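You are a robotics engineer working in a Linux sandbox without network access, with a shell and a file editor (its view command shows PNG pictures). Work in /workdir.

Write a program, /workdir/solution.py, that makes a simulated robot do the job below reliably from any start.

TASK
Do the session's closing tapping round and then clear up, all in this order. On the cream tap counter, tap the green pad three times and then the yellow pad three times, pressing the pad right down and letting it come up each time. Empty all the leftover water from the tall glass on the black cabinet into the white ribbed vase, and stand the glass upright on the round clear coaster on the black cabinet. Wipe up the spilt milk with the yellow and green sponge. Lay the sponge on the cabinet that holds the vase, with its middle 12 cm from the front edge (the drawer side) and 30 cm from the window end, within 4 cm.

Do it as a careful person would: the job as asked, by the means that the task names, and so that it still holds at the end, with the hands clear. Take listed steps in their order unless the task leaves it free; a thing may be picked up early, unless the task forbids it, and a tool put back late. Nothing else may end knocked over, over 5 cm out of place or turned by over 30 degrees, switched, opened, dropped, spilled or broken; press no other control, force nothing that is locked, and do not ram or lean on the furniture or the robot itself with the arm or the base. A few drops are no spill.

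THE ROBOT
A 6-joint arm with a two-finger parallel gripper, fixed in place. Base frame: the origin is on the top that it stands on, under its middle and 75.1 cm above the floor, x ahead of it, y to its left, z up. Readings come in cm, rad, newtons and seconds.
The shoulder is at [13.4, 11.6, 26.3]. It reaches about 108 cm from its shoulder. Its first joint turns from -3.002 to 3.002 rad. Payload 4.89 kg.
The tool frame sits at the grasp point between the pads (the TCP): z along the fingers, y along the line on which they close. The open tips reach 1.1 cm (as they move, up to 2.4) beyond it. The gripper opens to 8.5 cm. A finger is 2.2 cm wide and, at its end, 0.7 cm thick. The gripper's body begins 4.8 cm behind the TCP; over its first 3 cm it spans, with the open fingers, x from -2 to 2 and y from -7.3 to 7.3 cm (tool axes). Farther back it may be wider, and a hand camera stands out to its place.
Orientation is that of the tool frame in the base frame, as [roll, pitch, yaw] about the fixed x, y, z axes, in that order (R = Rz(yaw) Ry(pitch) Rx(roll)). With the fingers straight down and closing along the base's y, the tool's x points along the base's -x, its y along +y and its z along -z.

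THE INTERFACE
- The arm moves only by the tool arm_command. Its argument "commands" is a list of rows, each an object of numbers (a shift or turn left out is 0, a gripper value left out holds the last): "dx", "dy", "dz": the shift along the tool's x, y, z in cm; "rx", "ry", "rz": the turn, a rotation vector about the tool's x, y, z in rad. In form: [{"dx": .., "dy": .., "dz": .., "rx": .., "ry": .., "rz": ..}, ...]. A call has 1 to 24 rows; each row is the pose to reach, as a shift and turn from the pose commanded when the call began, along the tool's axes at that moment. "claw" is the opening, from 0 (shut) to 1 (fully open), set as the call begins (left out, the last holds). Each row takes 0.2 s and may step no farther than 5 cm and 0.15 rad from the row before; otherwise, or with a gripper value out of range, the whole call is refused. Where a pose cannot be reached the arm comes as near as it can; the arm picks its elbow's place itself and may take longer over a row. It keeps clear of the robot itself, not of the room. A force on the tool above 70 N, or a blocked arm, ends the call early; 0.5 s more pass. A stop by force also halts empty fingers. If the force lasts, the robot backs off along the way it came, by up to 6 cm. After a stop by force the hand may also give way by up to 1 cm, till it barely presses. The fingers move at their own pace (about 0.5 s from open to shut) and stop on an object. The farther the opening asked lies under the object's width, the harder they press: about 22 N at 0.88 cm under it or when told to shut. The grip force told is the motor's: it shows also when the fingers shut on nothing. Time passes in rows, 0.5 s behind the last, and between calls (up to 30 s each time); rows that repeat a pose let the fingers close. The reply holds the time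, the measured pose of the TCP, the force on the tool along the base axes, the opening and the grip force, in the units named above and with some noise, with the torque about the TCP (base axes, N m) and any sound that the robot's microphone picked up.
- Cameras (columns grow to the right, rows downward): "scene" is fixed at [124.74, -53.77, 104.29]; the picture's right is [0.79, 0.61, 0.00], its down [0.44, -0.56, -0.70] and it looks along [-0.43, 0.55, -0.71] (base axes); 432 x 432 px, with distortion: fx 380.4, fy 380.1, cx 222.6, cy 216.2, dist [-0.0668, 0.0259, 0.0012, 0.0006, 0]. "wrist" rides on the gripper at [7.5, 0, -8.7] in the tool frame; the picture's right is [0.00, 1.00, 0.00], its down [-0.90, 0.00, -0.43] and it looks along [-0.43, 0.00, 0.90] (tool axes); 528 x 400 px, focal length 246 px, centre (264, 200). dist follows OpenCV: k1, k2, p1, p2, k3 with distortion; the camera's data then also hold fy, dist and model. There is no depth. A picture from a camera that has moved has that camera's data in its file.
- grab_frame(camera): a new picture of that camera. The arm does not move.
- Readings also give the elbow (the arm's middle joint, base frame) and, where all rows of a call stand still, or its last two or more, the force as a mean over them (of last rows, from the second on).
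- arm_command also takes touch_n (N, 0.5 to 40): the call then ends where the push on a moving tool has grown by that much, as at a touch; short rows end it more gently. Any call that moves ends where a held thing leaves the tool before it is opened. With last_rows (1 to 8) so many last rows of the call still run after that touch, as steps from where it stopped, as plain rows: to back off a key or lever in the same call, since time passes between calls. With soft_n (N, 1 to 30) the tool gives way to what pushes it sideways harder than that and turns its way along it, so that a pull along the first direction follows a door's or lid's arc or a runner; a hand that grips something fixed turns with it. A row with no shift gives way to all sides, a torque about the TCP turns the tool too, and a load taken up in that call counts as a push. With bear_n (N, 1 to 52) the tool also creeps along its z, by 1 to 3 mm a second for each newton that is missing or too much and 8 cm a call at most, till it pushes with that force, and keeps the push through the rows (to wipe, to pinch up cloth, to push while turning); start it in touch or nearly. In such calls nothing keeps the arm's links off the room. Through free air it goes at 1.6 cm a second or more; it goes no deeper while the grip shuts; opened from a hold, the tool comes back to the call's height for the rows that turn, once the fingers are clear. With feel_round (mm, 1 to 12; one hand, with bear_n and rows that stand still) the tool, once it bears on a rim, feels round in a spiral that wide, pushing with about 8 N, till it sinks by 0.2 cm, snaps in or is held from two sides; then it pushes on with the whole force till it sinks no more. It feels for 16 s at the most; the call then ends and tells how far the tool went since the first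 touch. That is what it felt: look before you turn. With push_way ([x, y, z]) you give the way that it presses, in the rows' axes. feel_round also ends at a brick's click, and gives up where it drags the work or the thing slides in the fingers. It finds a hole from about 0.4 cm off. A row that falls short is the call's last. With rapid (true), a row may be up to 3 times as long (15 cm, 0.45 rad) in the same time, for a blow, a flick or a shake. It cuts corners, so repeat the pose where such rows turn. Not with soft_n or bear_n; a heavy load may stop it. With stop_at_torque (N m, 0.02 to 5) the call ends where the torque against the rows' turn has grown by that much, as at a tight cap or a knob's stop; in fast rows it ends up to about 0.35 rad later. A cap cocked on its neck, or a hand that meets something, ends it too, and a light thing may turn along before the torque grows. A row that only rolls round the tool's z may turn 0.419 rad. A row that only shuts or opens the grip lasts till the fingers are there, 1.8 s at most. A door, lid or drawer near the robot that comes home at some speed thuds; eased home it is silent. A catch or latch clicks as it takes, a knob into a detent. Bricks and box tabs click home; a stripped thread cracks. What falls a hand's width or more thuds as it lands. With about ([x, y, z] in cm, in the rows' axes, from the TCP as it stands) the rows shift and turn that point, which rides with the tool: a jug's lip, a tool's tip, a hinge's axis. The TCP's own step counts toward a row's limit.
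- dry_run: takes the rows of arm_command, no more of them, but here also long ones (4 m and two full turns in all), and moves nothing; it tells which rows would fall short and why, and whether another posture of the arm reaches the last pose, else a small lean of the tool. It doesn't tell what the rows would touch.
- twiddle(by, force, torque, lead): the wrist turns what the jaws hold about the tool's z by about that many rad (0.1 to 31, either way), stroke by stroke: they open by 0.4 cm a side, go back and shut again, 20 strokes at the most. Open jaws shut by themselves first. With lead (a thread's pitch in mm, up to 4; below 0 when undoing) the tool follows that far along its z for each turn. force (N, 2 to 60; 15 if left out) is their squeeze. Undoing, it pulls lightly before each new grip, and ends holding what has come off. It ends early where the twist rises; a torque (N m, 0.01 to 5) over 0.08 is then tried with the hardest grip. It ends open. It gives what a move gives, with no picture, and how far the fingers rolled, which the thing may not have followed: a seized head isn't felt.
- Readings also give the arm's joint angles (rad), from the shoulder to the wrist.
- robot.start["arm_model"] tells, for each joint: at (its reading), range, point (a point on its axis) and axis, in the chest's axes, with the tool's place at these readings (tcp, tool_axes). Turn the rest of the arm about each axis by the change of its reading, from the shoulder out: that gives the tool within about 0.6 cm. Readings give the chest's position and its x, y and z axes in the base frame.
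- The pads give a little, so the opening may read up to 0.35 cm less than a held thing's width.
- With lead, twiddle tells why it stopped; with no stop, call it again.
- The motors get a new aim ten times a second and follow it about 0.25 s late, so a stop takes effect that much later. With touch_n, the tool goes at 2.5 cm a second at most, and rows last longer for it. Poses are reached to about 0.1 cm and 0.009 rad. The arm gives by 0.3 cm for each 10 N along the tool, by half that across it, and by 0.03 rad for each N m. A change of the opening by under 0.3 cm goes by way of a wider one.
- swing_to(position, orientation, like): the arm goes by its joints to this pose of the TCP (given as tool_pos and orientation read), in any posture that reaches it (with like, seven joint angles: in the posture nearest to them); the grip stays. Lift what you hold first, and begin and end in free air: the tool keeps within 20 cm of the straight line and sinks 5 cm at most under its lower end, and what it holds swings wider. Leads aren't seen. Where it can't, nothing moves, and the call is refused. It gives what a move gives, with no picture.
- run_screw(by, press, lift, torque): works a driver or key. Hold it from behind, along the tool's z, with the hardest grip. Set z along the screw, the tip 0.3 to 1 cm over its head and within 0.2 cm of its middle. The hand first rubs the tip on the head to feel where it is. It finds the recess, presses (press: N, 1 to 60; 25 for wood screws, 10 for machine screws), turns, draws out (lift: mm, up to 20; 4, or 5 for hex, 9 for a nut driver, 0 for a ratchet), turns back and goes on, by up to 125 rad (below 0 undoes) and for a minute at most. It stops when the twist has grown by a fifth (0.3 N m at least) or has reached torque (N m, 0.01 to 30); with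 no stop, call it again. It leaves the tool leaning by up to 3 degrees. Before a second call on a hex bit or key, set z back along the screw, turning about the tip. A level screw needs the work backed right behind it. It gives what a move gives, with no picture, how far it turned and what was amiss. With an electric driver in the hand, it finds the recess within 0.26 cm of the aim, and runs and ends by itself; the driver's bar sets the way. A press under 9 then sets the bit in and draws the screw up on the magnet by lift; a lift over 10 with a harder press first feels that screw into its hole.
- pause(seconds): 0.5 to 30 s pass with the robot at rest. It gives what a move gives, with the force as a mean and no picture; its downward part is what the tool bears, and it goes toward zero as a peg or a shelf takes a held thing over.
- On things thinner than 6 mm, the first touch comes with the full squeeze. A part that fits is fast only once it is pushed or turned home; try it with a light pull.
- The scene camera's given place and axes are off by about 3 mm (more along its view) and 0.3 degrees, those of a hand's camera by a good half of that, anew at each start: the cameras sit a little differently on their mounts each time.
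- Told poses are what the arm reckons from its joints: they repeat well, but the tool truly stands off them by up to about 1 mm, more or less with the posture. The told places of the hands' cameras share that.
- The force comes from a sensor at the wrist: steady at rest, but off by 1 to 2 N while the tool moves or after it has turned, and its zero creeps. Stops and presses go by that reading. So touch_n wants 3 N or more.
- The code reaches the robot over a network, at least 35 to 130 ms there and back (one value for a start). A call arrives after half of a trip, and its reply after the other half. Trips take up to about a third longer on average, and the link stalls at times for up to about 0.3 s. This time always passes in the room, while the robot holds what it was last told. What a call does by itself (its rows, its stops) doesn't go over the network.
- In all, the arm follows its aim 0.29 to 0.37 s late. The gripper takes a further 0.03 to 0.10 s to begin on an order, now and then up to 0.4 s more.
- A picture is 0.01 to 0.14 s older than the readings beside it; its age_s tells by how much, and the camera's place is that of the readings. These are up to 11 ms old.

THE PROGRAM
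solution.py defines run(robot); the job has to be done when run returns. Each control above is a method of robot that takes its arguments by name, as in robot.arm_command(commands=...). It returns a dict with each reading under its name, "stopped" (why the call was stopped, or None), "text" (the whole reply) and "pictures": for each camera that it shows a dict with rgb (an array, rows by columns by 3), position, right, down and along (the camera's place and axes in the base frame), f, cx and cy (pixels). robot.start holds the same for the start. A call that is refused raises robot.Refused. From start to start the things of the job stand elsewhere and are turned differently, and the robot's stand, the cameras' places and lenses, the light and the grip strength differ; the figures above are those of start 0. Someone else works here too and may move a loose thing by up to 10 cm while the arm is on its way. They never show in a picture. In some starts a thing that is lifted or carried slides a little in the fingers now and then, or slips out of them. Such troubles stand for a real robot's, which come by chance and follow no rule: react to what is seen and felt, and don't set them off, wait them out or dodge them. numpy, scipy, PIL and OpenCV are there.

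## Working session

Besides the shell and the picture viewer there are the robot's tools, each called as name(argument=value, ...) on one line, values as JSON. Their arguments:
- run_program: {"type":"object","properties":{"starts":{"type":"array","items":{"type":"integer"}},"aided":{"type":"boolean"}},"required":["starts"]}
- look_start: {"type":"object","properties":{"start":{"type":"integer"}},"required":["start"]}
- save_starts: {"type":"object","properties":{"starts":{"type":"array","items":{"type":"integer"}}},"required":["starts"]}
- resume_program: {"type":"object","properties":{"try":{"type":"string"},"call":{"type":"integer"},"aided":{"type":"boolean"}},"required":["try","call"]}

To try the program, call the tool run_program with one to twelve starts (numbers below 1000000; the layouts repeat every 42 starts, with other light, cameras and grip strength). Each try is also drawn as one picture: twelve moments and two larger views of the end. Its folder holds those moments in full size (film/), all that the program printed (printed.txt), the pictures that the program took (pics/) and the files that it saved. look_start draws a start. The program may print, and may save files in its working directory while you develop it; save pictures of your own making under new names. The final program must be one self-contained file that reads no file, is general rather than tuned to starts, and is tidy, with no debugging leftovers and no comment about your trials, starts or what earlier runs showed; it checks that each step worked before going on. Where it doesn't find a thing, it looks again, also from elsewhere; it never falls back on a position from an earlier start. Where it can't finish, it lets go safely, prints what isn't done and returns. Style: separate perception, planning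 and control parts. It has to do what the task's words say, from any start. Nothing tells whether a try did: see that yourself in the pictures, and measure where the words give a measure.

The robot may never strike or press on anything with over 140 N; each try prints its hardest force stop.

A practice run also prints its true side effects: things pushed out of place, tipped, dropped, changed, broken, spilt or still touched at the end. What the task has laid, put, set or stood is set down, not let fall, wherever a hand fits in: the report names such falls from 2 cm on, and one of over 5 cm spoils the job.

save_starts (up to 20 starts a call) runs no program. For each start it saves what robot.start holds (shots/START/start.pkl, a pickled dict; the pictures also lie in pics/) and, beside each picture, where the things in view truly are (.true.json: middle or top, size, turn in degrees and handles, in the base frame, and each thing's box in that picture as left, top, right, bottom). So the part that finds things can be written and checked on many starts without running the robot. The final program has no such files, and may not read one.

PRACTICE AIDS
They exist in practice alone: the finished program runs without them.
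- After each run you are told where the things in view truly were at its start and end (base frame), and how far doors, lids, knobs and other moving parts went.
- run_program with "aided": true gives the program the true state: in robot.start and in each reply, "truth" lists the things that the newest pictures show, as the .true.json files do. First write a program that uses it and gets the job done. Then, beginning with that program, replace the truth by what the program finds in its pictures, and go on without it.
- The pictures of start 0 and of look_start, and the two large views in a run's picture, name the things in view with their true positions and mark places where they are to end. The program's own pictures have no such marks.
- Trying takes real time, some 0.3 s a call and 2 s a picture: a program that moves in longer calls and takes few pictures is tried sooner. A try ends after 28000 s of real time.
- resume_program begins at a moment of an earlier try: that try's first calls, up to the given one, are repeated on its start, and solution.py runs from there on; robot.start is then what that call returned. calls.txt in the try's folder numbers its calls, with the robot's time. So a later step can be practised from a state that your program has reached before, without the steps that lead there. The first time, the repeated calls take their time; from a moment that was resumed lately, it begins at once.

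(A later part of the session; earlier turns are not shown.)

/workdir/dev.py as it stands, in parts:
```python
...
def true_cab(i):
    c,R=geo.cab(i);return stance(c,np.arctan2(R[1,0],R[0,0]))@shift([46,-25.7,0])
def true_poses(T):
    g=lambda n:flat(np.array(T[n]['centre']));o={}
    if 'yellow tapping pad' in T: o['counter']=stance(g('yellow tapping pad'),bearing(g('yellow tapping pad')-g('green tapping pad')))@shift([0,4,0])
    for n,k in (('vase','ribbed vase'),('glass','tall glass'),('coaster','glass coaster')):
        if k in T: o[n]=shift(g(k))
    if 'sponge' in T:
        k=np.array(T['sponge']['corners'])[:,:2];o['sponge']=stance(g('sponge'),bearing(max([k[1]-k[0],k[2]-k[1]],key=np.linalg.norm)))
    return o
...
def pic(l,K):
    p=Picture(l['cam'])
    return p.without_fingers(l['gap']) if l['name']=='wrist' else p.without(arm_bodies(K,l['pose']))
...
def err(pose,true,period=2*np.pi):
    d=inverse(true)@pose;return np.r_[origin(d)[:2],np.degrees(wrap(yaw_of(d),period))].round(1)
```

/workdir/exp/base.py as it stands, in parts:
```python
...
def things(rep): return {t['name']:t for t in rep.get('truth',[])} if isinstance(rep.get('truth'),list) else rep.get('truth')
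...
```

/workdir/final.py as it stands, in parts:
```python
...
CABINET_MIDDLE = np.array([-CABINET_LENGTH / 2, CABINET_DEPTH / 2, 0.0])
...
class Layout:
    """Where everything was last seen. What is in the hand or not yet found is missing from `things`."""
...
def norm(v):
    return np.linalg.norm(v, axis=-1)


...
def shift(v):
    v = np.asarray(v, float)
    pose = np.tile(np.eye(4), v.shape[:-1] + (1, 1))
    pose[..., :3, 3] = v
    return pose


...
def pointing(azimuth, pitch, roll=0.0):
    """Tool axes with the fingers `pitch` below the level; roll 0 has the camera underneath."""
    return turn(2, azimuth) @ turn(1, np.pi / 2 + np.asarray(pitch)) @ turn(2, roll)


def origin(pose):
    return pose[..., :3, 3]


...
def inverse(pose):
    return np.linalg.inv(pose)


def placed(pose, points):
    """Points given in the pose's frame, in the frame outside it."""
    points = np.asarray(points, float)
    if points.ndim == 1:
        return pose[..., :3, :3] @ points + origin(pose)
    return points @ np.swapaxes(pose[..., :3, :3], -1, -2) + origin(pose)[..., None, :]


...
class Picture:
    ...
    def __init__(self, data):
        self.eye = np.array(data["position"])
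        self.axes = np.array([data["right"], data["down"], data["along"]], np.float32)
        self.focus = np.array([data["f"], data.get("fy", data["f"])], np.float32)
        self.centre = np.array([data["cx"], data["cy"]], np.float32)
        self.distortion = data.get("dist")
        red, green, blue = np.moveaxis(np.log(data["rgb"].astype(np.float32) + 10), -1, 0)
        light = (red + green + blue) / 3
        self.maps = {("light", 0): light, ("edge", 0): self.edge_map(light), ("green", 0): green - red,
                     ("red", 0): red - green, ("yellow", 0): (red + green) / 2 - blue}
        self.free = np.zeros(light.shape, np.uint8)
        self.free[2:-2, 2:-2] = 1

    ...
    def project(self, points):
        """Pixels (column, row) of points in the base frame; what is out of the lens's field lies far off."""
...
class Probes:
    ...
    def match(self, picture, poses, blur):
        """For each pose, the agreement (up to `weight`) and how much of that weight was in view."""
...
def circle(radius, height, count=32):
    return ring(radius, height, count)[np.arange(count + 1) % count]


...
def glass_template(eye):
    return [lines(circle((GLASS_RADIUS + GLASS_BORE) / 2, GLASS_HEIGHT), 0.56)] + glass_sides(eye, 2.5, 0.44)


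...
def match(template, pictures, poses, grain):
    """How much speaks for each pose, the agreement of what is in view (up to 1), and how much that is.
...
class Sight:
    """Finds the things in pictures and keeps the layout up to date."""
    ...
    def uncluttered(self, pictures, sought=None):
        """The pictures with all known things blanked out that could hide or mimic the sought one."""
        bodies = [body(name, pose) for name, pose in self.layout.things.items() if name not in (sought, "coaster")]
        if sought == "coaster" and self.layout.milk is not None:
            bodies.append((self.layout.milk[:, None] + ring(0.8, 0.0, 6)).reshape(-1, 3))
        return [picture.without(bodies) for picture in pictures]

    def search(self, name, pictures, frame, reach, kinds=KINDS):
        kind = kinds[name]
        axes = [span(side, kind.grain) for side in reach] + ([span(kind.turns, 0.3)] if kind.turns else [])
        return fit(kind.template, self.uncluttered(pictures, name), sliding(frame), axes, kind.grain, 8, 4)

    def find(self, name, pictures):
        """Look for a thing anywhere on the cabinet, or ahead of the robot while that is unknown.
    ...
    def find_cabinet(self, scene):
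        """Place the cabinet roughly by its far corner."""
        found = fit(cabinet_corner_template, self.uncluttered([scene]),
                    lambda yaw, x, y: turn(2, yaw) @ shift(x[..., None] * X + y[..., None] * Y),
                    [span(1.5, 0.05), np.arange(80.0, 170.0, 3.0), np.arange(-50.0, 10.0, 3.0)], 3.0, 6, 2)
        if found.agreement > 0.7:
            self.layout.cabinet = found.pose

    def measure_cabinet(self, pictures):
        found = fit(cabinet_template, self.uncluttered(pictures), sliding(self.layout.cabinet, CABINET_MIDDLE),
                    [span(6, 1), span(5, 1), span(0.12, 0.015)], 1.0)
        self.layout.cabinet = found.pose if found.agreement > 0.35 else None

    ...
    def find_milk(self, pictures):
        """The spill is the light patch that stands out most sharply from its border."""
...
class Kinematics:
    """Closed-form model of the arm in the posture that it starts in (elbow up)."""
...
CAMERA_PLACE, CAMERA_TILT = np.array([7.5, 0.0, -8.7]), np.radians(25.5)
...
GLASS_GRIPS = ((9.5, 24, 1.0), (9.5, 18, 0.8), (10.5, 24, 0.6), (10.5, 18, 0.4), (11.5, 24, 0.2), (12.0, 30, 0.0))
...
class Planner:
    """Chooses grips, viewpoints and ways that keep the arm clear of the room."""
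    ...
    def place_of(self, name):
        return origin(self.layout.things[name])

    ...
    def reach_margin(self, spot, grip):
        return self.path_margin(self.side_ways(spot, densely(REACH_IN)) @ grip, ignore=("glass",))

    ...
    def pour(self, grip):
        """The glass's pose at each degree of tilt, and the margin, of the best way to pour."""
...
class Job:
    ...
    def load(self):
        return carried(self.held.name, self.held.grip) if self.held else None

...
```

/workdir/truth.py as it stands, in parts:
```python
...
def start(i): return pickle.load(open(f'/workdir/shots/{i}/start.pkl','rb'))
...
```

run_program(starts=[101553,193535,614726,176884,184543,4996,9846,210003,294048,462136,546313,714497])

```text
start 101553: the program ran to its end; ended at 267 s after 137 calls; force stops 0; side effects: none; picture: runs/042_start101553/film.png
truly, at the start (base frame, cm): green tapping pad middle [36.9, -4.0, 4.1], slid to -0.0 (shut 0.0, open 0.6); yellow tapping pad middle [43.9, -4.0, 4.2], slid to -0.0 (shut 0.0, open 0.6); tall glass middle [64.6, 15.2, 7.9], turned 14.0 degrees; ribbed vase middle [94.7, 19.7, 13.6], turned 173.0 degrees; glass coaster middle [58.1, 28.1, 0.5], turned -151.0 degrees; sponge middle [92.4, -3.8, 1.6]; right cabinet top top [77.9, 13.0, 0.0], turned 0.0 degrees
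truly, at the end (base frame, cm): tall glass middle [58.2, 28.6, 8.4], turned 12.0 degrees; ribbed vase middle [94.7, 19.7, 13.6], turned 173.0 degrees; glass coaster middle [58.1, 28.1, 0.5], turned -151.0 degrees; sponge middle [94.0, -1.8, 1.6]; right cabinet top top [77.9, 13.0, 0.0], turned 0.0 degrees; red tapping pad middle [50.9, -4.0, 4.2], slid to -0.0 (shut 0.0, open 0.6)
truly, parts that move: green tapping pad slides from 0 (shut) to 6 (open) mm: -0 at the start, -0 to 6 on the way, -0 at the end; yellow tapping pad slides from 0 (shut) to 6 (open) mm: -0 at the start, -0 to 6 on the way, -0 at the end; red tapping pad slides from 0 (shut) to 6 (open) mm: -0 at the start, -0 to -0 on the way, -0 at the end; zero button slides from 0 (shut) to 6 (open) mm: -0 at the start, -0 to -0 on the way, -0 at the end; counter pointer turns from 0 (shut) to 243 (open) degrees: 0 at the start, 0 to 72.9 on the way, 72.9 at the end; right cabinet upper drawer slides from 0 (shut) to 400 (open) mm: 0 at the start, 0 to 0 on the way, 0 at the end
The job is done.

start 193535: the program ran to its end; ended at 257 s after 139 calls; force stops 0; side effects: none; picture: runs/042_start193535/film.png
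truly, at the start (base frame, cm): green tapping pad middle [27.7, -33.4, 4.3], slid to -0.0 (shut 0.0, open 0.6); yellow tapping pad middle [32.7, -38.3, 4.3], slid to -0.0 (shut 0.0, open 0.6); tall glass middle [63.1, -36.7, 7.9], turned -135.0 degrees; ribbed vase middle [84.5, -59.2, 13.6], turned -45.0 degrees; glass coaster middle [52.1, -23.3, 0.5], turned 86.0 degrees; sponge middle [69.0, -72.2, 1.6]; right cabinet top top [60.8, -42.3, 0.0], turned -45.0 degrees
truly, at the end (base frame, cm): green tapping pad middle [27.7, -33.4, 4.3], slid to -0.0 (shut 0.0, open 0.6); yellow tapping pad middle [32.7, -38.3, 4.3], slid to -0.0 (shut 0.0, open 0.6); tall glass middle [52.1, -23.1, 8.4], turned -111.0 degrees; ribbed vase middle [84.5, -59.2, 13.6], turned -45.0 degrees; glass coaster middle [52.1, -23.3, 0.5], turned 86.0 degrees; sponge middle [62.5, -63.3, 1.6]; right cabinet top top [60.8, -42.3, 0.0], turned -45.0 degrees; red tapping pad middle [37.6, -43.3, 4.3], slid to -0.0 (shut 0.0, open 0.6); zero button middle [41.2, -37.2, 4.2], slid to -0.0 (shut 0.0, open 0.6); tap counter middle [35.5, -35.5, 1.8], turned -45.0 degrees
truly, parts that move: green tapping pad slides from 0 (shut) to 6 (open) mm: -0 at the start, -0 to 6 on the way, -0 at the end; yellow tapping pad slides from 0 (shut) to 6 (open) mm: -0 at the start, -0 to 6 on the way, -0 at the end; zero button slides from 0 (shut) to 6 (open) mm: -0 at the start, -0 to -0 on the way, -0 at the end; red tapping pad slides from 0 (shut) to 6 (open) mm: -0 at the start, -0 to -0 on the way, -0 at the end; counter pointer turns from 0 (shut) to 243 (open) degrees: 0 at the start, 0 to 72.9 on the way, 72.9 at the end; right cabinet upper drawer slides from 0 (shut) to 400 (open) mm: 0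 at the start, 0 to 0 on the way, 0 at the end
The job is done.

start 614726: the program ran to its end; ended at 264 s after 157 calls; force stops 0; side effects: none; picture: runs/042_start614726/film.png
truly, at the start (base frame, cm): green tapping pad middle [44.4, -4.0, 4.3], slid to -0.0 (shut 0.0, open 0.6); yellow tapping pad middle [51.4, -4.0, 4.3], slid to -0.0 (shut 0.0, open 0.6); tall glass middle [82.7, 11.6, 7.9], turned -144.0 degrees; ribbed vase middle [102.9, 17.9, 13.6], turned 0.0 degrees; glass coaster middle [76.3, 27.4, 0.5], turned 57.0 degrees; sponge middle [106.5, -1.1, 1.6]
truly, at the end (base frame, cm): tall glass middle [76.0, 27.2, 8.4], turned -139.0 degrees; ribbed vase middle [102.9, 17.9, 13.6], turned 0.0 degrees; glass coaster middle [76.3, 27.4, 0.5], turned 57.0 degrees; sponge middle [98.3, -0.3, 1.6]; right cabinet top top [82.9, 13.0, 0.0], turned 0.0 degrees; red tapping pad middle [58.4, -4.0, 4.3], slid to -0.0 (shut 0.0, open 0.6); zero button middle [56.7, 2.8, 4.2], slid to -0.0 (shut 0.0, open 0.6)
truly, parts that move: green tapping pad slides from 0 (shut) to 6 (open) mm: -0 at the start, -0 to 6 on the way, -0 at the end; yellow tapping pad slides from 0 (shut) to 6 (open) mm: -0 at the start, -0 to 6 on the way, -0 at the end; zero button slides from 0 (shut) to 6 (open) mm: -0 at the start, -0 to -0 on the way, -0 at the end; red tapping pad slides from 0 (shut) to 6 (open) mm: -0 at the start, -0 to -0 on the way, -0 at the end; counter pointer turns from 0 (shut) to 243 (open) degrees: 0 at the start, 0 to 72.9 on the way, 72.9 at the end; right cabinet upper drawer slides from 0 (shut) to 400 (open) mm: 0 at the start, 0 to 0 on the way, 0 at the end
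The job is done.

start 176884: the program ran to its end; ended at 275 s after 158 calls; force stops 0; side effects: none; picture: runs/042_start176884/film.png
truly, at the start (base frame, cm): green tapping pad middle [40.8, -9.0, 3.9], slid to -0.0 (shut 0.0, open 0.6); yellow tapping pad middle [47.8, -9.0, 4.1], slid to -0.0 (shut 0.0, open 0.6); tall glass middle [65.6, 13.0, 7.9], turned 111.0 degrees; ribbed vase middle [99.4, 12.9, 13.6], turned 0.0 degrees; glass coaster middle [70.9, 25.3, 0.5], turned 56.0 degrees; sponge middle [99.8, -6.6, 1.6]; right cabinet top top [82.9, 8.0, 0.0], turned 0.0 degrees
truly, at the end (base frame, cm): green tapping pad middle [40.8, -9.0, 3.9], slid to -0.0 (shut 0.0, open 0.6); yellow tapping pad middle [47.8, -9.0, 4.1], slid to -0.0 (shut 0.0, open 0.6); tall glass middle [70.9, 24.7, 8.4], turned 93.0 degrees; ribbed vase middle [99.4, 12.9, 13.6], turned 0.0 degrees; glass coaster middle [70.9, 25.3, 0.5], turned 56.0 degrees; sponge middle [99.2, -6.1, 1.6]; right cabinet top top [82.9, 8.0, 0.0], turned 0.0 degrees; red tapping pad middle [54.8, -9.0, 4.2], slid to -0.0 (shut 0.0, open 0.6)
truly, parts that move: green tapping pad slides from 0 (shut) to 6 (open) mm: -0 at the start, -0 to 6 on the way, -0 at the end; yellow tapping pad slides from 0 (shut) to 6 (open) mm: -0 at the start, -0 to 6 on the way, -0 at the end; zero button slides from 0 (shut) to 6 (open) mm: -0 at the start, -0 to -0 on the way, -0 at the end; red tapping pad slides from 0 (shut) to 6 (open) mm: -0 at the start, -0 to -0 on the way, -0 at the end; counter pointer turns from 0 (shut) to 243 (open) degrees: 0.1 at the start, 0.1 to 72.9 on the way, 72.9 at the end; right cabinet upper drawer slides from 0 (shut) to 400 (open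) mm: 0 at the start, 0 to 0 on the way, 0 at the end
The job is done.

start 184543: the program ran to its end; ended at 228 s after 135 calls; force stops 0; side effects: none; picture: runs/042_start184543/film.png
truly, at the start (base frame, cm): green tapping pad middle [35.1, -14.0, 4.3], slid to -0.0 (shut 0.0, open 0.6); yellow tapping pad middle [42.1, -14.0, 4.3], slid to -0.0 (shut 0.0, open 0.6); tall glass middle [75.5, 19.5, 7.9], turned 56.0 degrees; ribbed vase middle [94.9, 8.8, 13.6], turned -88.0 degrees; glass coaster middle [69.9, 4.2, 0.5], turned 94.0 degrees; sponge middle [94.7, -12.5, 1.6]; right cabinet top top [72.9, 3.0, 0.0], turned 0.0 degrees
truly, at the end (base frame, cm): green tapping pad middle [35.1, -14.0, 4.3], slid to -0.0 (shut 0.0, open 0.6); yellow tapping pad middle [42.1, -14.0, 4.3], slid to -0.0 (shut 0.0, open 0.6); tall glass middle [70.0, 4.6, 8.4], turned 79.0 degrees; ribbed vase middle [94.9, 8.8, 13.6], turned -88.0 degrees; glass coaster middle [69.9, 4.2, 0.5], turned 94.0 degrees; sponge middle [88.3, -10.3, 1.6]; right cabinet top top [72.9, 3.0, 0.0], turned 0.0 degrees; red tapping pad middle [49.1, -14.0, 4.3], slid to -0.0 (shut 0.0, open 0.6)
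truly, parts that move: green tapping pad slides from 0 (shut) to 6 (open) mm: -0 at the start, -0 to 6 on the way, -0 at the end; yellow tapping pad slides from 0 (shut) to 6 (open) mm: -0 at the start, -0 to 6 on the way, -0 at the end; red tapping pad slides from 0 (shut) to 6 (open) mm: -0 at the start, -0 to -0 on the way, -0 at the end; zero button slides from 0 (shut) to 6 (open) mm: -0 at the start, -0 to -0 on the way, -0 at the end; counter pointer turns from 0 (shut) to 243 (open) degrees: 0 at the start, 0 to 72.9 on the way, 72.9 at the end; right cabinet upper drawer slides from 0 (shut) to 400 (open) mm: 0 at the start, 0 to 0 on the way, 0 at the end
The job is done.

start 4996: the program ran to its end; ended at 275 s after 158 calls; force stops 0; side effects: none; picture: runs/042_start4996/film.png
truly, at the start (base frame, cm): green tapping pad middle [47.5, -4.0, 4.3], slid to -0.0 (shut 0.0, open 0.6); yellow tapping pad middle [54.5, -4.0, 4.3], slid to -0.0 (shut 0.0, open 0.6); tall glass middle [81.7, 13.0, 7.9], turned 36.0 degrees; ribbed vase middle [110.6, 17.9, 13.6], turned 7.0 degrees; glass coaster middle [76.3, 27.1, 0.5], turned -39.0 degrees; sponge middle [110.9, -3.9, 1.6]
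truly, at the end (base frame, cm): green tapping pad middle [47.5, -4.0, 4.3], slid to -0.0 (shut 0.0, open 0.6); yellow tapping pad middle [54.5, -4.0, 4.3], slid to -0.0 (shut 0.0, open 0.6); tall glass middle [76.3, 27.1, 8.4], turned 42.0 degrees; ribbed vase middle [110.6, 17.9, 13.6], turned 7.0 degrees; glass coaster middle [76.3, 27.1, 0.5], turned -39.0 degrees; sponge middle [99.1, -0.4, 1.6]; right cabinet top top [82.9, 13.0, 0.0], turned 0.0 degrees; red tapping pad middle [61.5, -4.0, 4.3], slid to -0.0 (shut 0.0, open 0.6); zero button middle [59.8, 2.8, 4.2], slid to -0.0 (shut 0.0, open 0.6)
truly, parts that move: green tapping pad slides from 0 (shut) to 6 (open) mm: -0 at the start, -0 to 6 on the way, -0 at the end; yellow tapping pad slides from 0 (shut) to 6 (open) mm: -0 at the start, -0 to 6 on the way, -0 at the end; red tapping pad slides from 0 (shut) to 6 (open) mm: -0 at the start, -0 to -0 on the way, -0 at the end; zero button slides from 0 (shut) to 6 (open) mm: -0 at the start, -0 to -0 on the way, -0 at the end; counter pointer turns from 0 (shut) to 243 (open) degrees: 0 at the start, 0 to 72.9 on the way, 72.9 at the end; right cabinet upper drawer slides from 0 (shut) to 400 (open) mm: 0 at the start, 0 to 0 on the way, 0 at the end
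The job is done.

start 9846: the program ran to its end; ended at 278 s after 159 calls; force stops 0; side effects: none; picture: runs/042_start9846/film.png
truly, at the start (base frame, cm): green tapping pad middle [45.5, -4.0, 4.3], slid to -0.0 (shut 0.0, open 0.6); yellow tapping pad middle [52.5, -4.0, 4.3], slid to -0.0 (shut 0.0, open 0.6); tall glass middle [69.6, 19.5, 7.9], turned -74.0 degrees; ribbed vase middle [104.0, 17.9, 13.6], turned 0.0 degrees; glass coaster middle [69.0, 33.4, 0.5], turned 172.0 degrees; sponge middle [102.5, 0.2, 1.6]; right cabinet top top [82.9, 13.0, 0.0], turned 0.0 degrees
truly, at the end (base frame, cm): green tapping pad middle [45.5, -4.0, 4.3], slid to -0.0 (shut 0.0, open 0.6); yellow tapping pad middle [52.5, -4.0, 4.3], slid to -0.0 (shut 0.0, open 0.6); tall glass middle [68.6, 33.2, 8.4], turned -84.0 degrees; ribbed vase middle [104.0, 17.9, 13.6], turned 0.0 degrees; glass coaster middle [69.0, 33.4, 0.5], turned 172.0 degrees; sponge middle [99.1, -0.4, 1.6]; right cabinet top top [82.9, 13.0, 0.0], turned 0.0 degrees; red tapping pad middle [59.5, -4.0, 4.3], slid to -0.0 (shut 0.0, open 0.6); zero button middle [57.8, 2.8, 4.2], slid to -0.0 (shut 0.0, open 0.6)
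truly, parts that move: green tapping pad slides from 0 (shut) to 6 (open) mm: -0 at the start, -0 to 6 on the way, -0 at the end; yellow tapping pad slides from 0 (shut) to 6 (open) mm: -0 at the start, -0 to 6 on the way, -0 at the end; red tapping pad slides from 0 (shut) to 6 (open) mm: -0 at the start, -0 to -0 on the way, -0 at the end; zero button slides from 0 (shut) to 6 (open) mm: -0 at the start, -0 to -0 on the way, -0 at the end; counter pointer turns from 0 (shut) to 243 (open) degrees: 0 at the start, 0 to 72.9 on the way, 72.9 at the end; right cabinet upper drawer slides from 0 (shut) to 400 (open) mm: 0 at the start, 0 to 0 on the way, 0 at the end
The job is done.

start 210003: the program ran to its end; ended at 250 s after 142 calls; force stops 0; side effects: none; picture: runs/042_start210003/film.png
truly, at the start (base frame, cm): green tapping pad middle [48.1, -9.0, 4.3], slid to -0.0 (shut 0.0, open 0.6); yellow tapping pad middle [55.1, -9.0, 4.3], slid to -0.0 (shut 0.0, open 0.6); tall glass middle [87.6, 21.3, 7.9], turned -25.0 degrees; ribbed vase middle [106.6, 12.9, 13.6], turned 0.0 degrees; glass coaster middle [73.6, 26.5, 0.5], turned 47.0 degrees; sponge middle [106.6, -8.1, 1.6]; right cabinet top top [77.9, 8.0, 0.0], turned 0.0 degrees
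truly, at the end (base frame, cm): yellow tapping pad middle [55.1, -9.0, 4.3], slid to -0.0 (shut 0.0, open 0.6); tall glass middle [73.6, 26.3, 8.4], turned 10.0 degrees; ribbed vase middle [106.6, 12.9, 13.6], turned 0.0 degrees; glass coaster middle [73.6, 26.5, 0.5], turned 47.0 degrees; sponge middle [92.9, -5.6, 1.6]; right cabinet top top [77.9, 8.0, 0.0], turned 0.0 degrees; red tapping pad middle [62.1, -9.0, 4.3], slid to -0.0 (shut 0.0, open 0.6); zero button middle [60.4, -2.2, 4.2], slid to -0.0 (shut 0.0, open 0.6); tap counter middle [55.1, -5.0, 1.8], turned 0.0 degrees
truly, parts that move: green tapping pad slides from 0 (shut) to 6 (open) mm: -0 at the start, -0 to 6 on the way, -0 at the end; yellow tapping pad slides from 0 (shut) to 6 (open) mm: -0 at the start, -0 to 6 on the way, -0 at the end; zero button slides from 0 (shut) to 6 (open) mm: -0 at the start, -0 to -0 on the way, -0 at the end; red tapping pad slides from 0 (shut) to 6 (open) mm: -0 at the start, -0 to -0 on the way, -0 at the end; counter pointer turns from 0 (shut) to 243 (open) degrees: 0 at the start, 0 to 72.9 on the way, 72.9 at the end; right cabinet upper drawer slides from 0 (shut) to 400 (open) mm: 0 at the start, 0 to 0 on the way, 0 at the end
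The job is done.

start 294048: the program ran to its end; ended at 248 s after 139 calls; force stops 0; side effects: none; picture: runs/042_start294048/film.png
truly, at the start (base frame, cm): green tapping pad middle [36.4, -9.0, 3.9], slid to -0.0 (shut 0.0, open 0.6); yellow tapping pad middle [43.4, -9.0, 4.1], slid to -0.0 (shut 0.0, open 0.6); tall glass middle [58.5, 25.8, 7.9], turned 134.0 degrees; ribbed vase middle [95.1, 12.9, 13.6], turned 0.0 degrees; glass coaster middle [42.8, 14.3, 0.5], turned 40.0 degrees; sponge middle [93.5, -7.2, 1.6]; right cabinet top top [77.9, 8.0, 0.0], turned 0.0 degrees
truly, at the end (base frame, cm): green tapping pad middle [36.4, -9.0, 3.9], slid to -0.0 (shut 0.0, open 0.6); yellow tapping pad middle [43.4, -9.0, 4.1], slid to -0.0 (shut 0.0, open 0.6); tall glass middle [42.7, 14.4, 8.4], turned 145.0 degrees; ribbed vase middle [95.1, 12.9, 13.6], turned 0.0 degrees; sponge middle [93.3, -5.9, 1.6]; right cabinet top top [77.9, 8.0, 0.0], turned 0.0 degrees
truly, parts that move: green tapping pad slides from 0 (shut) to 6 (open) mm: -0 at the start, -0 to 6 on the way, -0 at the end; yellow tapping pad slides from 0 (shut) to 6 (open) mm: -0 at the start, -0 to 6 on the way, -0 at the end; red tapping pad slides from 0 (shut) to 6 (open) mm: -0 at the start, -0 to -0 on the way, -0 at the end; zero button slides from 0 (shut) to 6 (open) mm: -0 at the start, -0 to -0 on the way, -0 at the end; counter pointer turns from 0 (shut) to 243 (open) degrees: 0 at the start, 0 to 72.9 on the way, 72.9 at the end; right cabinet upper drawer slides from 0 (shut) to 400 (open) mm: 0 at the start, 0 to 0 on the way, 0 at the end
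The job is done.

start 462136: the program ran to its end; ended at 122 s after 82 calls; force stops 0; side effects: sponge was laid on the spill, not wiped over it; picture: runs/042_start462136/film.png
truly, at the start (base frame, cm): green tapping pad middle [52.6, -4.0, 4.3], slid to -0.0 (shut 0.0, open 0.6); yellow tapping pad middle [59.6, -4.0, 4.3], slid to -0.0 (shut 0.0, open 0.6); tall glass middle [71.9, 30.6, 7.9], turned 89.0 degrees; ribbed vase middle [111.1, 17.9, 13.6], turned 0.0 degrees; glass coaster middle [54.5, 19.4, 0.5], turned -14.0 degrees; sponge middle [108.8, -0.1, 1.6]; right cabinet top top [82.9, 13.0, 0.0], turned 0.0 degrees
truly, at the end (base frame, cm): green tapping pad middle [52.6, -4.0, 4.3], slid to -0.0 (shut 0.0, open 0.6); yellow tapping pad middle [59.6, -4.0, 4.3], slid to -0.0 (shut 0.0, open 0.6); tall glass middle [71.9, 30.6, 7.9], turned 89.0 degrees; ribbed vase middle [111.1, 17.9, 13.6], turned 0.0 degrees; glass coaster middle [54.5, 19.4, 0.5], turned -14.0 degrees; sponge middle [108.8, -0.1, 1.6]; right cabinet top top [82.9, 13.0, 0.0], turned 0.0 degrees
truly, parts that move: green tapping pad slides from 0 (shut) to 6 (open) mm: -0 at the start, -0 to 6 on the way, -0 at the end; yellow tapping pad slides from 0 (shut) to 6 (open) mm: -0 at the start, -0 to 6 on the way, -0 at the end; red tapping pad slides from 0 (shut) to 6 (open) mm: -0 at the start, -0 to -0 on the way, -0 at the end; zero button slides from 0 (shut) to 6 (open) mm: -0 at the start, -0 to -0 on the way, -0 at the end; counter pointer turns from 0 (shut) to 243 (open) degrees: 0 at the start, 0 to 72.9 on the way, 72.9 at the end; right cabinet upper drawer slides from 0 (shut) to 400 (open) mm: 0 at the start, 0 to 0 on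 the way, 0 at the end
Stopped: there is no room to grip the glass. Not done: empty the glass into the vase; stand the glass on the coaster; wipe up the milk; lay the sponge in its place.

start 546313: the program ran to its end; ended at 268 s after 156 calls; force stops 0; side effects: none; picture: runs/042_start546313/film.png
truly, at the start (base frame, cm): green tapping pad middle [20.5, -33.2, 4.2], slid to -0.0 (shut 0.0, open 0.6); yellow tapping pad middle [25.5, -38.2, 4.2], slid to -0.0 (shut 0.0, open 0.6); tall glass middle [54.4, -36.0, 7.9], turned -24.0 degrees; ribbed vase middle [82.0, -63.5, 13.6], turned 131.0 degrees; glass coaster middle [62.2, -27.6, 0.5], turned -30.0 degrees; sponge middle [70.1, -81.4, 1.6]; right cabinet top top [60.8, -49.4, 0.0], turned -45.0 degrees
truly, at the end (base frame, cm): green tapping pad middle [20.5, -33.2, 4.2], slid to -0.0 (shut 0.0, open 0.6); yellow tapping pad middle [25.5, -38.2, 4.2], slid to -0.0 (shut 0.0, open 0.6); tall glass middle [62.2, -27.5, 8.4], turned -54.0 degrees; ribbed vase middle [82.0, -63.5, 13.6], turned 131.0 degrees; glass coaster middle [62.2, -27.6, 0.5], turned -30.0 degrees; sponge middle [62.3, -69.9, 1.6]; right cabinet top top [60.8, -49.4, 0.0], turned -45.0 degrees; red tapping pad middle [30.4, -43.1, 4.3], slid to -0.0 (shut 0.0, open 0.6)
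truly, parts that move: green tapping pad slides from 0 (shut) to 6 (open) mm: -0 at the start, -0 to 6 on the way, -0 at the end; yellow tapping pad slides from 0 (shut) to 6 (open) mm: -0 at the start, -0 to 6 on the way, -0 at the end; red tapping pad slides from 0 (shut) to 6 (open) mm: -0 at the start, -0 to -0 on the way, -0 at the end; zero button slides from 0 (shut) to 6 (open) mm: -0 at the start, -0 to -0 on the way, -0 at the end; counter pointer turns from 0 (shut) to 243 (open) degrees: 0 at the start, 0 to 72.9 on the way, 72.9 at the end; right cabinet upper drawer slides from 0 (shut) to 400 (open) mm: 0 at the start, 0 to 0 on the way, 0 at the end
The job is done.

start 714497: the program ran to its end; ended at 315 s after 164 calls; force stops 0; side effects: none; picture: runs/042_start714497/film.png
truly, at the start (base frame, cm): green tapping pad middle [39.7, -9.0, 4.3], slid to -0.0 (shut 0.0, open 0.6); yellow tapping pad middle [46.7, -9.0, 4.3], slid to -0.0 (shut 0.0, open 0.6); tall glass middle [48.2, 11.8, 7.9], turned -16.0 degrees; ribbed vase middle [98.2, 12.9, 13.6], turned 0.0 degrees; glass coaster middle [38.4, 25.5, 0.5], turned -83.0 degrees; sponge middle [102.8, -7.9, 1.6]; right cabinet top top [77.9, 8.0, 0.0], turned 0.0 degrees
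truly, at the end (base frame, cm): tall glass middle [38.2, 25.6, 8.4], turned 30.0 degrees; ribbed vase middle [98.2, 12.9, 13.6], turned 0.0 degrees; sponge middle [94.0, -5.6, 1.6]; right cabinet top top [77.9, 8.0, 0.0], turned 0.0 degrees
truly, parts that move: green tapping pad slides from 0 (shut) to 6 (open) mm: -0 at the start, -0 to 6 on the way, -0 at the end; yellow tapping pad slides from 0 (shut) to 6 (open) mm: -0 at the start, -0 to 6 on the way, -0 at the end; zero button slides from 0 (shut) to 6 (open) mm: -0 at the start, -0 to -0 on the way, -0 at the end; counter pointer turns from 0 (shut) to 243 (open) degrees: 0 at the start, 0 to 72.9 on the way, 72.9 at the end; red tapping pad slides from 0 (shut) to 6 (open) mm: -0 at the start, -0 to -0 on the way, -0 at the end; right cabinet upper drawer slides from 0 (shut) to 400 (open) mm: 0 at the start, 0 to 0 on the way, 0 at the end
The job is done.
```

View /workdir/runs/042_start462136/film.png

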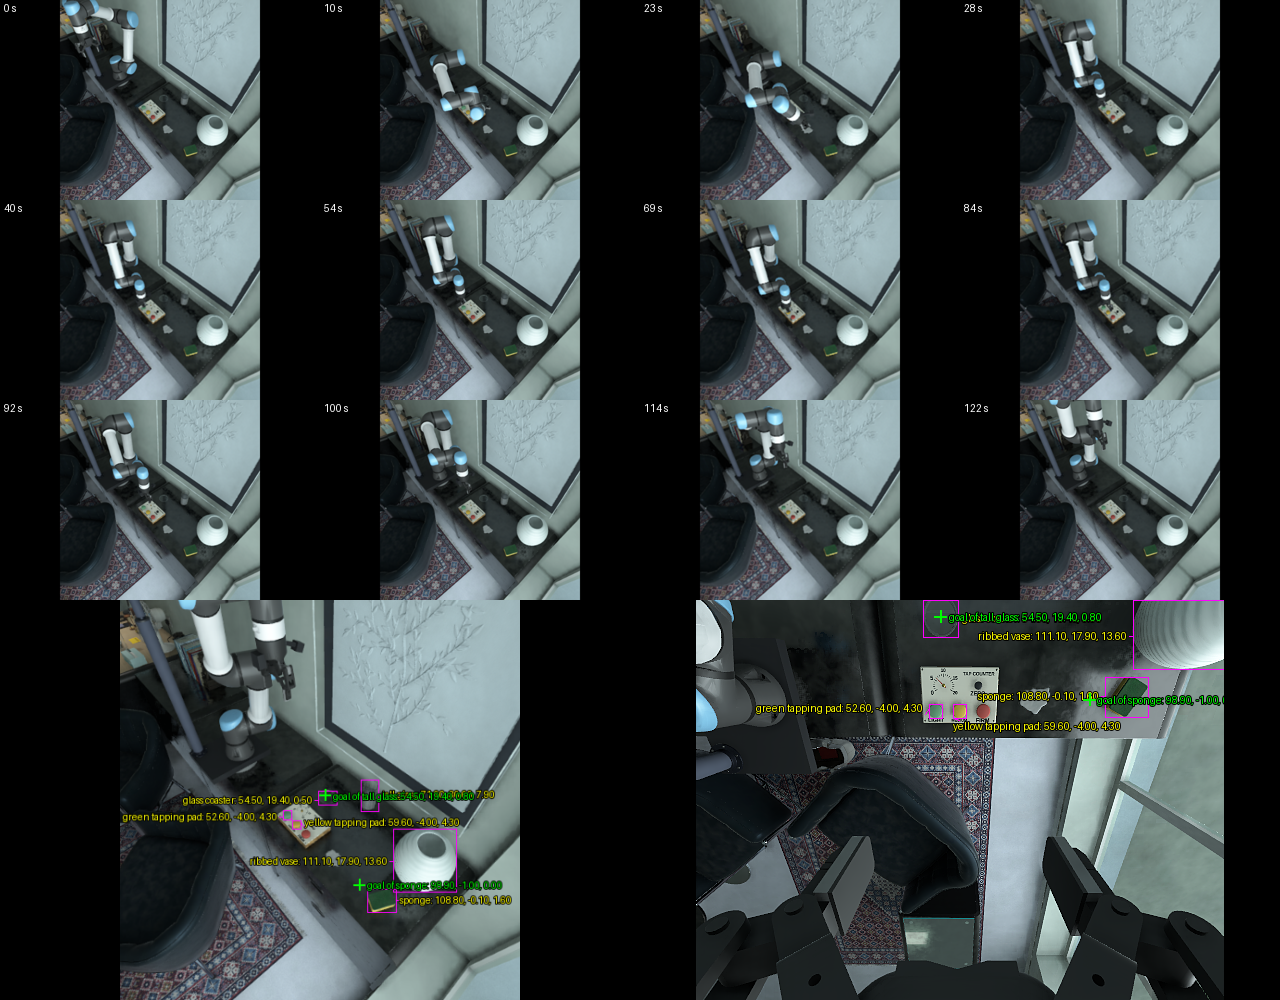

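```bash
cd /workdir; ls runs/042_start462136 runs/042_start462136/pics; cat runs/042_start462136/calls.txt | cut -c1-150 | tail -40; cat exp/wrap.py; cat dev.py; cat exp/t_survey.py
```

```text
runs/042_start462136:
calls.txt
film
film.png
pics
printed.txt
solution.py

runs/042_start462136/pics:
000_scene.json
000_scene.png
000_wrist.json
000_wrist.png
001_scene.json
001_scene.png
002_wrist.json
002_wrist.png
005_wrist.json
005_wrist.png
006_scene.json
006_scene.png
008_wrist.json
008_wrist.png
009_scene.json
009_scene.png
012_wrist.json
012_wrist.png
013_scene.json
013_scene.png
016_scene.json
016_scene.png
018_wrist.json
018_wrist.png
025_wrist.json
025_wrist.png
026_scene.json
026_scene.png
028_wrist.json
028_wrist.png
034_wrist.json
034_wrist.png
035_scene.json
035_scene.png
037_wrist.json
037_wrist.png
043_wrist.json
043_wrist.png
045_scene.json
045_scene.png
047_wrist.json
047_wrist.png
053_wrist.json
053_wrist.png
054_scene.json
054_scene.png
056_wrist.json
056_wrist.png
062_wrist.json
062_wrist.png
063_scene.json
063_scene.png
065_wrist.json
065_wrist.png
071_wrist.json
071_wrist.png
074_scene.json
074_scene.png
079_scene.json
079_scene.png
084_scene.json
084_scene.png
089_scene.json
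089_scene.png
094_scene.json
094_scene.png
43 60.5 s arm_command
44 61.8 s arm_command
45 63.5 s arm_command
46 63.5 s grab_frame
47 63.6 s grab_frame
48 65.0 s arm_command
49 65.0 s grab_frame
50 66.6 s arm_command
51 69.5 s arm_command
52 70.8 s arm_command
53 72.5 s arm_command
54 72.5 s grab_frame
55 72.6 s grab_frame
56 74.0 s arm_command
57 74.0 s grab_frame
58 75.6 s arm_command
59 78.5 s arm_command
60 79.8 s arm_command
61 81.5 s arm_command
62 81.5 s grab_frame
63 83.8 s arm_command
64 83.9 s grab_frame
65 87.8 s arm_command
66 90.0 s arm_command
67 91.7 s arm_command
68 91.8 s grab_frame
69 95.7 s arm_command
70 98.0 s arm_command
71 99.7 s arm_command
72 99.7 s grab_frame
73 103.6 s arm_command
74 105.9 s arm_command
75 107.6 s arm_command
76 107.6 s grab_frame
77 111.6 s arm_command
78 113.9 s arm_command
79 115.6 s arm_command
80 115.6 s grab_frame
81 119.6 s arm_command
82 121.9 s arm_command


# ---------------- development wrapper (logs only; the job never reads the truth) ----------------
import pickle,sys,time
LOG=[]
def run(robot):
    T={};S={'rel':None,'clock':0,'J':None}
    NM={'vase':'ribbed vase','glass':'tall glass','coaster':'glass coaster','sponge':'sponge','counter':'yellow tapping pad'}
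    def step():
        f=sys._getframe(2);o=[]
        while f:
            n=f.f_code.co_name
            if n in('survey','tap','take_glass','empty_glass','stand_glass','take_sponge','wipe','lay_sponge','seek','need','recover','let_go','approach'): o.append(n)
            f=f.f_back
        return '/'.join(o[::-1])
    def upd(rep,A):
        J=S['J'];held=NM[J.held.name] if J and J.held else None;S['clock']=rep.get('clock',S['clock'])
        if not held: S['rel']=None
        for t in rep.get('truth',[]):
            n=t['name']
            if n in T and n in NM.values():
                if n==held:
                    rel=placed(inverse(A.pose),t['centre'])
                    if S['rel'] is not None and norm(rel-S['rel'])>(0.55 if n!='sponge' else 1.1): print('  SLID',n,step(),S['clock'],S['rel'].round(1),'->',rel.round(1),'tcp',origin(A.pose).round(0),'gap',A.gap,t.get('tilt',''))
                    S['rel']=rel
                elif norm(np.array(t['centre'])-T[n]['centre'])>0.9: print('  MOVED',n,step(),S['clock'],T[n]['centre'],'->',t['centre'],'tcp',origin(A.pose).round(0))
            T[n]=t
    rd,pc,rec,trk,ml,ap=Arm.read,Arm.picture,Job.recover,Sight.track,Sight.milk_left,Sight.notice_moves
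    def read(A,rep):
        rd(A,rep);upd(rep,A)
        if rep['stopped'] and 'as much as was asked' not in rep['stopped']: print('  STOP',step(),rep['clock'],rep['stopped'][:150])
        if rep.get('heard') and rep['heard']!='click': print('  HEARD',rep['heard'],step(),rep['clock'])
        for k in rep:
            if 'leant' in k: print('  LEANT',k,step(),rep['clock'])
        if any('out of reach' in k for k in rep): print('  REACH',step(),rep['clock'])
    def picture(A,cam):
        rep=robot.grab_frame(camera=cam);upd(rep,A);J=S['J']
        LOG.append(dict(tag=step(),name=cam,cam=rep['pictures'][cam],truth=dict(T),pose=A.pose.copy(),gap=A.gap,layout=copy.deepcopy(J.layout.__dict__),held=copy.deepcopy(J.held.__dict__) if J.held else None,clock=S['clock']))
        return rep['pictures'][cam]
    def recover(J):
        print('  SETBACK',step(),S['clock'],repr(sys.exc_info()[1])[:150],'log',len(LOG));rec(J)
    def off(name,pose):
        if NM[name] not in T: return 0
        return float(norm(flat(placed(pose,[0,-4,0] if name=='counter' else [0,0,0])-T[NM[name]]['centre'])))
    def track(s,name,p):
        last=s.layout.things[name];ok=trk(s,name,p);e=off(name,s.layout.things[name]);d=apart(last,s.layout.things[name])[0]
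        if not ok or e>0.8 or d>1.5: print('  TRACK',name,step(),'seen',ok,'err %.1f jump %.1f'%(e,d),'log',len(LOG)-1)
        return ok
    def notice(s,p):
        old=dict(s.layout.things);ap(s,p)
        for n in old:
            if old[n] is not s.layout.things[n]: print('  NOTICED',n,step(),'err %.1f'%off(n,s.layout.things[n]),'log',len(LOG)-1)
    def milk_left(s,p):
        r=ml(s,p)
        if r is None or len(r): print('  milk left',r if r is None else len(r),'log',len(LOG)-1)
        return r
    Arm.read,Arm.picture,Job.recover,Sight.track,Sight.milk_left,Sight.notice_moves=read,picture,recover,track,milk_left,notice
    td,tk=Job.touch_down,Job.take_glass
    def touch_down(J,p):
        t=td(J,p);print('  tare %.1f'%t,'gap',J.arm.gap,'sq',J.arm.squeeze,'firm',J.held.firm);return t
    def take_glass(J):
        was=J.held;tk(J)
        if not was: print('  glass grip h %.1f pitch %.0f'%(J.held.grip[2,3],np.degrees(np.arcsin(-J.held.grip[2,2]))))
    Job.touch_down,Job.take_glass=touch_down,take_glass
    lo,wt=Job.lower,Arm.weight;WT=[]
    def lower(J):
        lo(J);print('  rest',J.held.name,'%.1f'%J.held_pose()[2,3],end=';')
    def weight(A):
        w=wt(A)
        if 'empty_glass' in step():
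            WT.append(w)
            if len(WT)>1: print('  poured %.2f N'%(WT[0]-w))
        return w
    Job.lower,Arm.weight=lower,weight
    sc=Sight.sponge_clings
    def clings(s,p,l):
        r=sc(s,p,l)
        c=T['sponge']['centre'] if 'sponge' in T else [0,0,0]
        if r or c[2]>2: print('  CLINGS',r,c,'log',len(LOG)-1)
        return r
    Sight.sponge_clings=clings
    J=S['J']=Job(robot);sv=J.survey
    def survey():
        sv();c=T.get('right cabinet top')
        if c:
            e=inverse(stance(c['top'],np.radians(c['yaw']))@shift([46,-26,0]))@J.layout.cabinet
            print('survey: cab',origin(e)[:2].round(1),'%.1f'%np.degrees(yaw_of(e)),*['%s %.1f'%(n,off(n,p)) for n,p in J.layout.things.items()],'milk',None if J.layout.milk is None else (placed(inverse(J.layout.cabinet),J.layout.milk.mean(0))[:2].round(0).tolist(),round(len(J.layout.milk)*.16)),'pics',len(LOG))
    J.survey=survey
    try: J.run()
    finally:
        pickle.dump(LOG,open('log.pkl','wb'))
        if 'tall glass' in T and 'right cabinet top' in T:
            c=T['right cabinet top'];print('end: glass-coaster',(np.array(T['tall glass']['centre'])-T['glass coaster']['centre'])[:2].round(1),'tilt',T['tall glass']['tilt'],'sponge',placed(inverse(stance(c['top'],np.radians(c['yaw']))@shift([46,-26,0])),T['sponge']['centre']).round(1),'cpu %.0f'%time.process_time())
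import numpy as np,truth,geo,logs,cv2,time
exec(''.join(open(f'/workdir/src/{f}').read() for f in ('p0_head.py','p1_see.py','p2_plan.py','p3_control.py','p4_job.py')))
def true_cab(i):
    c,R=geo.cab(i);return stance(c,np.arctan2(R[1,0],R[0,0]))@shift([46,-25.7,0])
def true_poses(T):
    g=lambda n:flat(np.array(T[n]['centre']));o={}
    if 'yellow tapping pad' in T: o['counter']=stance(g('yellow tapping pad'),bearing(g('yellow tapping pad')-g('green tapping pad')))@shift([0,4,0])
    for n,k in (('vase','ribbed vase'),('glass','tall glass'),('coaster','glass coaster')):
        if k in T: o[n]=shift(g(k))
    if 'sponge' in T:
        k=np.array(T['sponge']['corners'])[:,:2];o['sponge']=stance(g('sponge'),bearing(max([k[1]-k[0],k[2]-k[1]],key=np.linalg.norm)))
    return o
BALL=unit(np.array([p for p in itertools.product((-1.,0,1),repeat=3) if any(p)]))
def arm_bodies(K,pose):
    j=K.solve(pose)[0];out=[]
    for c,r in K.spheres(j)+[(placed(pose,np.vstack([HAND,FINGERTIPS])[:,:3]),np.vstack([HAND,FINGERTIPS])[:,3])]:
        out+=[a+(b+0.8)*BALL for a,b in zip(c,r)]
    return out
def pic(l,K):
    p=Picture(l['cam'])
    return p.without_fingers(l['gap']) if l['name']=='wrist' else p.without(arm_bodies(K,l['pose']))
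def start_pics(i):
    s=truth.start(i);K=Kinematics(s);pose=shift(s['tool_pos']);pose[:3,:3]=Rotation.from_euler('xyz',s['orientation']).as_matrix()
    return [pic(dict(cam=s['pictures'][n],name=n,gap=8.5,pose=pose),K) for n in('scene','wrist')]
def err(pose,true,period=2*np.pi):
    d=inverse(true)@pose;return np.r_[origin(d)[:2],np.degrees(wrap(yaw_of(d),period))].round(1)
# offline replay of the survey on logged pictures
from dev import *
import sys,re
R={}
for p in logs.runs(sys.argv[1]):
    L=logs.load(p);n=int(re.findall(r'start(\d+)',p)[0]);K=Kinematics(truth.start(n%42))
    if not L[0]['tag'].startswith('survey') or len(L)<9: continue
    T=true_poses(truth.load(n%42));cab=true_cab(n%42)
    P=[pic(l,K) for l in L[:8]]
    lay=Layout();S=Sight(lay);lay.cabinet=L[8]['layout']['cabinet'];lay.things={k:v for k,v in T.items()};lay.milk=L[8]['layout']['milk']
    for name in sys.argv[2].split(','):
      o=[]
      def rec(lab,f):
        e=norm(origin(f.pose)-origin(T[name]));o.append('%s e %4.1f s %.2f a %.2f n %.2f |'%(lab,e,f.support,f.agreement,f.shown));R.setdefault((name,lab),[]).append((e,f.support/max(1,f.shown)**.25,f.agreement,f.support))
      for lab,pp in (('start',P[:2]),('tour',P[2:]),('all',P)):
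        f=S.search(name,pp,lay.cabinet@shift(CABINET_MIDDLE),(43,24));rec(lab,f)
      rec('near',S.search(name,[q for q in P if norm(q.eye-origin(f.pose))<S.NEAR],f.pose,(3,3)))
      if name=='vase':
        # best false match: the true place blanked
        q=[x.without([body('vase',T['vase'],1.5)]) for x in P]
        rec('false',S.search(name,q,lay.cabinet@shift(CABINET_MIDDLE),(43,24)))
        for l in L:
            if l['name']=='wrist' and l['tag']=='empty_glass/approach':
                f=S.search(name,[pic(l,K).without([])],l['layout']['things']['vase'],(13,13),CLOSE_KINDS);e=norm(origin(f.pose)-origin(T[name]));o.append('trk %.1f s %.2f'%(e,f.support));R.setdefault((name,'trk'),[]).append((e,f.support,f.agreement,f.support))
      print(logs.name(p),name,*o,flush=True)
for k,v in R.items():
    v=np.array(v);print(k,'err mean %.2f max %.1f | proof min %.2f max %.2f | agr min %.2f max %.2f | sup min %.2f'%(v[:,0].mean(),v[:,0].max(),v[:,1].min(),v[:,1].max(),v[:,2].min(),v[:,2].max(),v[:,3].min()))
```

```bash
cd /workdir; cat runs/042_start462136/pics/005_wrist.json; echo; cat runs/042_start462136/pics/006_scene.json; echo; cat > exp/t_462.py <<'E'
from dev import *
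import json,sys
from PIL import Image
run='runs/042_start462136/pics/'
def data(n):
    d=json.load(open(run+n+'.json'));d['rgb']=np.array(Image.open(run+n+'.png').convert('RGB'));return d
def tool(d):
    A=np.array([d['right'],d['down'],d['along']]).T
    B=np.array([[0,1,0],[-np.cos(CAMERA_TILT),0,-np.sin(CAMERA_TILT)],[-np.sin(CAMERA_TILT),0,np.cos(CAMERA_TILT)]]).T
    p=np.eye(4);p[:3,:3]=A@B.T;p[:3,3]=np.array(d['position'])-p[:3,:3]@CAMERA_PLACE;return p
K=Kinematics(truth.start(10));lay=Layout();S=Sight(lay);Pl=Planner(K,lay)
P=[]
for w,s in (('002_wrist','001_scene'),('005_wrist','006_scene'),('008_wrist','009_scene'),('012_wrist','013_scene')):
    dw,ds=data(w),data(s);p=tool(dw)
    P+=[pic(dict(cam=dw,name='wrist',gap=8.5,pose=p),K),pic(dict(cam=ds,name='scene',gap=8.5,pose=p),K)]
T=true_poses(truth.load(10));cab=true_cab(10)
for n in ('vase','counter','sponge'): S.find(n,P[:2])
S.find_cabinet(P[1]);S.measure_cabinet(P[:2]);print('cab0',err(lay.cabinet,cab))
S.measure_cabinet(P[2:]);print('cab1',err(lay.cabinet,cab))
for n in ('vase','counter','sponge','glass','milk','coaster'):
    S.find_milk(P[2:]) if n=='milk' else S.find(n,P[2:])
for n,p in lay.things.items(): print(n,origin(p).round(1),origin(T[n]).round(1))
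lay.surveyed=True
def rep(Pl):
    for height,pitch,liking in GLASS_GRIPS:
        grip = shift([0, 0, height]) @ pointing(0.0, np.radians(pitch), np.pi)
        print(height,pitch,'glass %.2f coaster %.2f pour %.2f'%(Pl.reach_margin(Pl.place_of('glass'),grip).max(),Pl.reach_margin(Pl.place_of('coaster'),grip).max(),Pl.pour(grip)[1]))
rep(Pl)
print('true');l2=Layout(cab,T,lay.milk,True);rep(Planner(K,l2))
pickle_out=dict(lay=lay.__dict__)
import pickle;pickle.dump(pickle_out,open('tmp/l462.pkl','wb'))
E
./py exp/t_462.py
```

```text
{"position": [76.0, -1.85, 39.06], "right": [0.748, 0.6637, 0.0022], "down": [0.6197, -0.6971, -0.3606], "along": [-0.2377, 0.2711, -0.9327], "f": 245.8, "cx": 264.0, "cy": 200.0, "age_s": 0.039}
{"position": [126.16, -43.33, 116.73], "right": [0.6615, 0.7499, 0.0], "down": [0.5874, -0.5182, -0.6216], "along": [-0.4661, 0.4112, -0.7833], "f": 321.2, "cx": 222.6, "cy": 216.2, "fy": 321.0, "dist": [-0.0668, 0.0259, 0.0012, 0.0006, 0], "model": "radial", "age_s": 0.024}
cab0 [ 0.5 -0.6 -0.3]
cab1 [0.4 0.3 0. ]
vase [111.   17.7   0. ] [111.1  17.9   0. ]
counter [59.3  0.1  0. ] [59.6  0.   0. ]
sponge [108.6  -0.    0. ] [ 1.088e+02 -1.000e-01  0.000e+00]
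glass [126.5  25.2   0. ] [71.9 30.6  0. ]
coaster [54.3 19.4  0. ] [54.5 19.4  0. ]
9.5 24 glass -47.06 coaster 2.42 pour 0.02
9.5 18 glass -48.76 coaster 1.51 pour 0.90
10.5 24 glass -46.58 coaster 2.74 pour 0.68
10.5 18 glass -48.20 coaster 2.34 pour 0.67
11.5 24 glass -46.13 coaster 2.70 pour 1.06
12.0 30 glass -45.52 coaster 2.54 pour 0.05
true
9.5 24 glass 3.31 coaster 2.43 pour 0.02
9.5 18 glass 3.33 coaster 1.52 pour 0.65
10.5 24 glass 3.28 coaster 2.74 pour 0.56
10.5 18 glass 3.30 coaster 2.35 pour 0.93
11.5 24 glass 3.26 coaster 2.71 pour 0.99
12.0 30 glass 3.14 coaster 2.55 pour 0.06
```

```bash
cd /workdir; cat >> exp/t_462.py <<'E'
fake=lay.things.pop('glass')
U=S.uncluttered(P[2:],'glass')
for lab,pose in (('true',T['glass']),('fake',fake)):
    f=S.search('glass',P[2:],pose,(1.2,1.2));print(lab,origin(f.pose).round(1),'%.2f %.2f %.2f'%(f.support,f.agreement,f.shown))
    for u in U: print('   ',np.array(match(glass_template,[u],f.pose[None],0.05)).ravel().round(2),norm(u.eye-origin(pose)).round())
f=S.search('glass',P[2:],lay.cabinet@shift(CABINET_MIDDLE),(43,24));print(origin(f.pose),f.support,f.agreement,f.shown)
ims=[]
for n,u in zip(('005_wrist','006_scene','008_wrist','009_scene','012_wrist','013_scene'),U):
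    im=(255*(data(n)['rgb']/255)**0.7).astype(np.uint8);im[u.free==0]//=2
    im=cv2.resize(im,None,fx=1.2,fy=1.2)
    for pose,c in ((T['glass'],(0,255,0)),(fake,(255,0,0))):
        for pr in glass_template(placed(inverse(pose),u.eye)):
            for q in u.project(placed(pose,pr.a))[::2]: cv2.circle(im,tuple(int(v*1.2) for v in q),1,c,-1)
    o=np.zeros((520,640,3),np.uint8);o[:im.shape[0],:im.shape[1]]=im;ims.append(o)
Image.fromarray(np.vstack([np.hstack(ims[0::2]),np.hstack(ims[1::2])])).save('tmp/a.png')
E
./py exp/t_462.py | tail -16
```

```text
12.0 30 glass 3.14 coaster 2.55 pour 0.06
true [71.8 31.4  0. ] 0.74 0.34 4.83
    [0.27 0.29 1.  ] 51.0
    [0.29 0.3  1.  ] 148.0
    [0.34 0.47 0.59] 54.0
    [0.28 0.29 1.  ] 148.0
    [0.19 0.43 0.24] 67.0
    [0.28 0.29 1.  ] 148.0
fake [126.5  25.2   0. ] 0.81 0.48 3.00
    [0. 0. 0.] 69.0
    [0.45 0.47 1.  ] 135.0
    [0. 0. 0.] 66.0
    [0.44 0.46 1.  ] 135.0
    [0. 0. 0.] 67.0
    [0.43 0.45 1.  ] 135.0
[126.54326836  25.19630308   0.        ] 0.8104778138964356 0.47535304554173213 3.0
```

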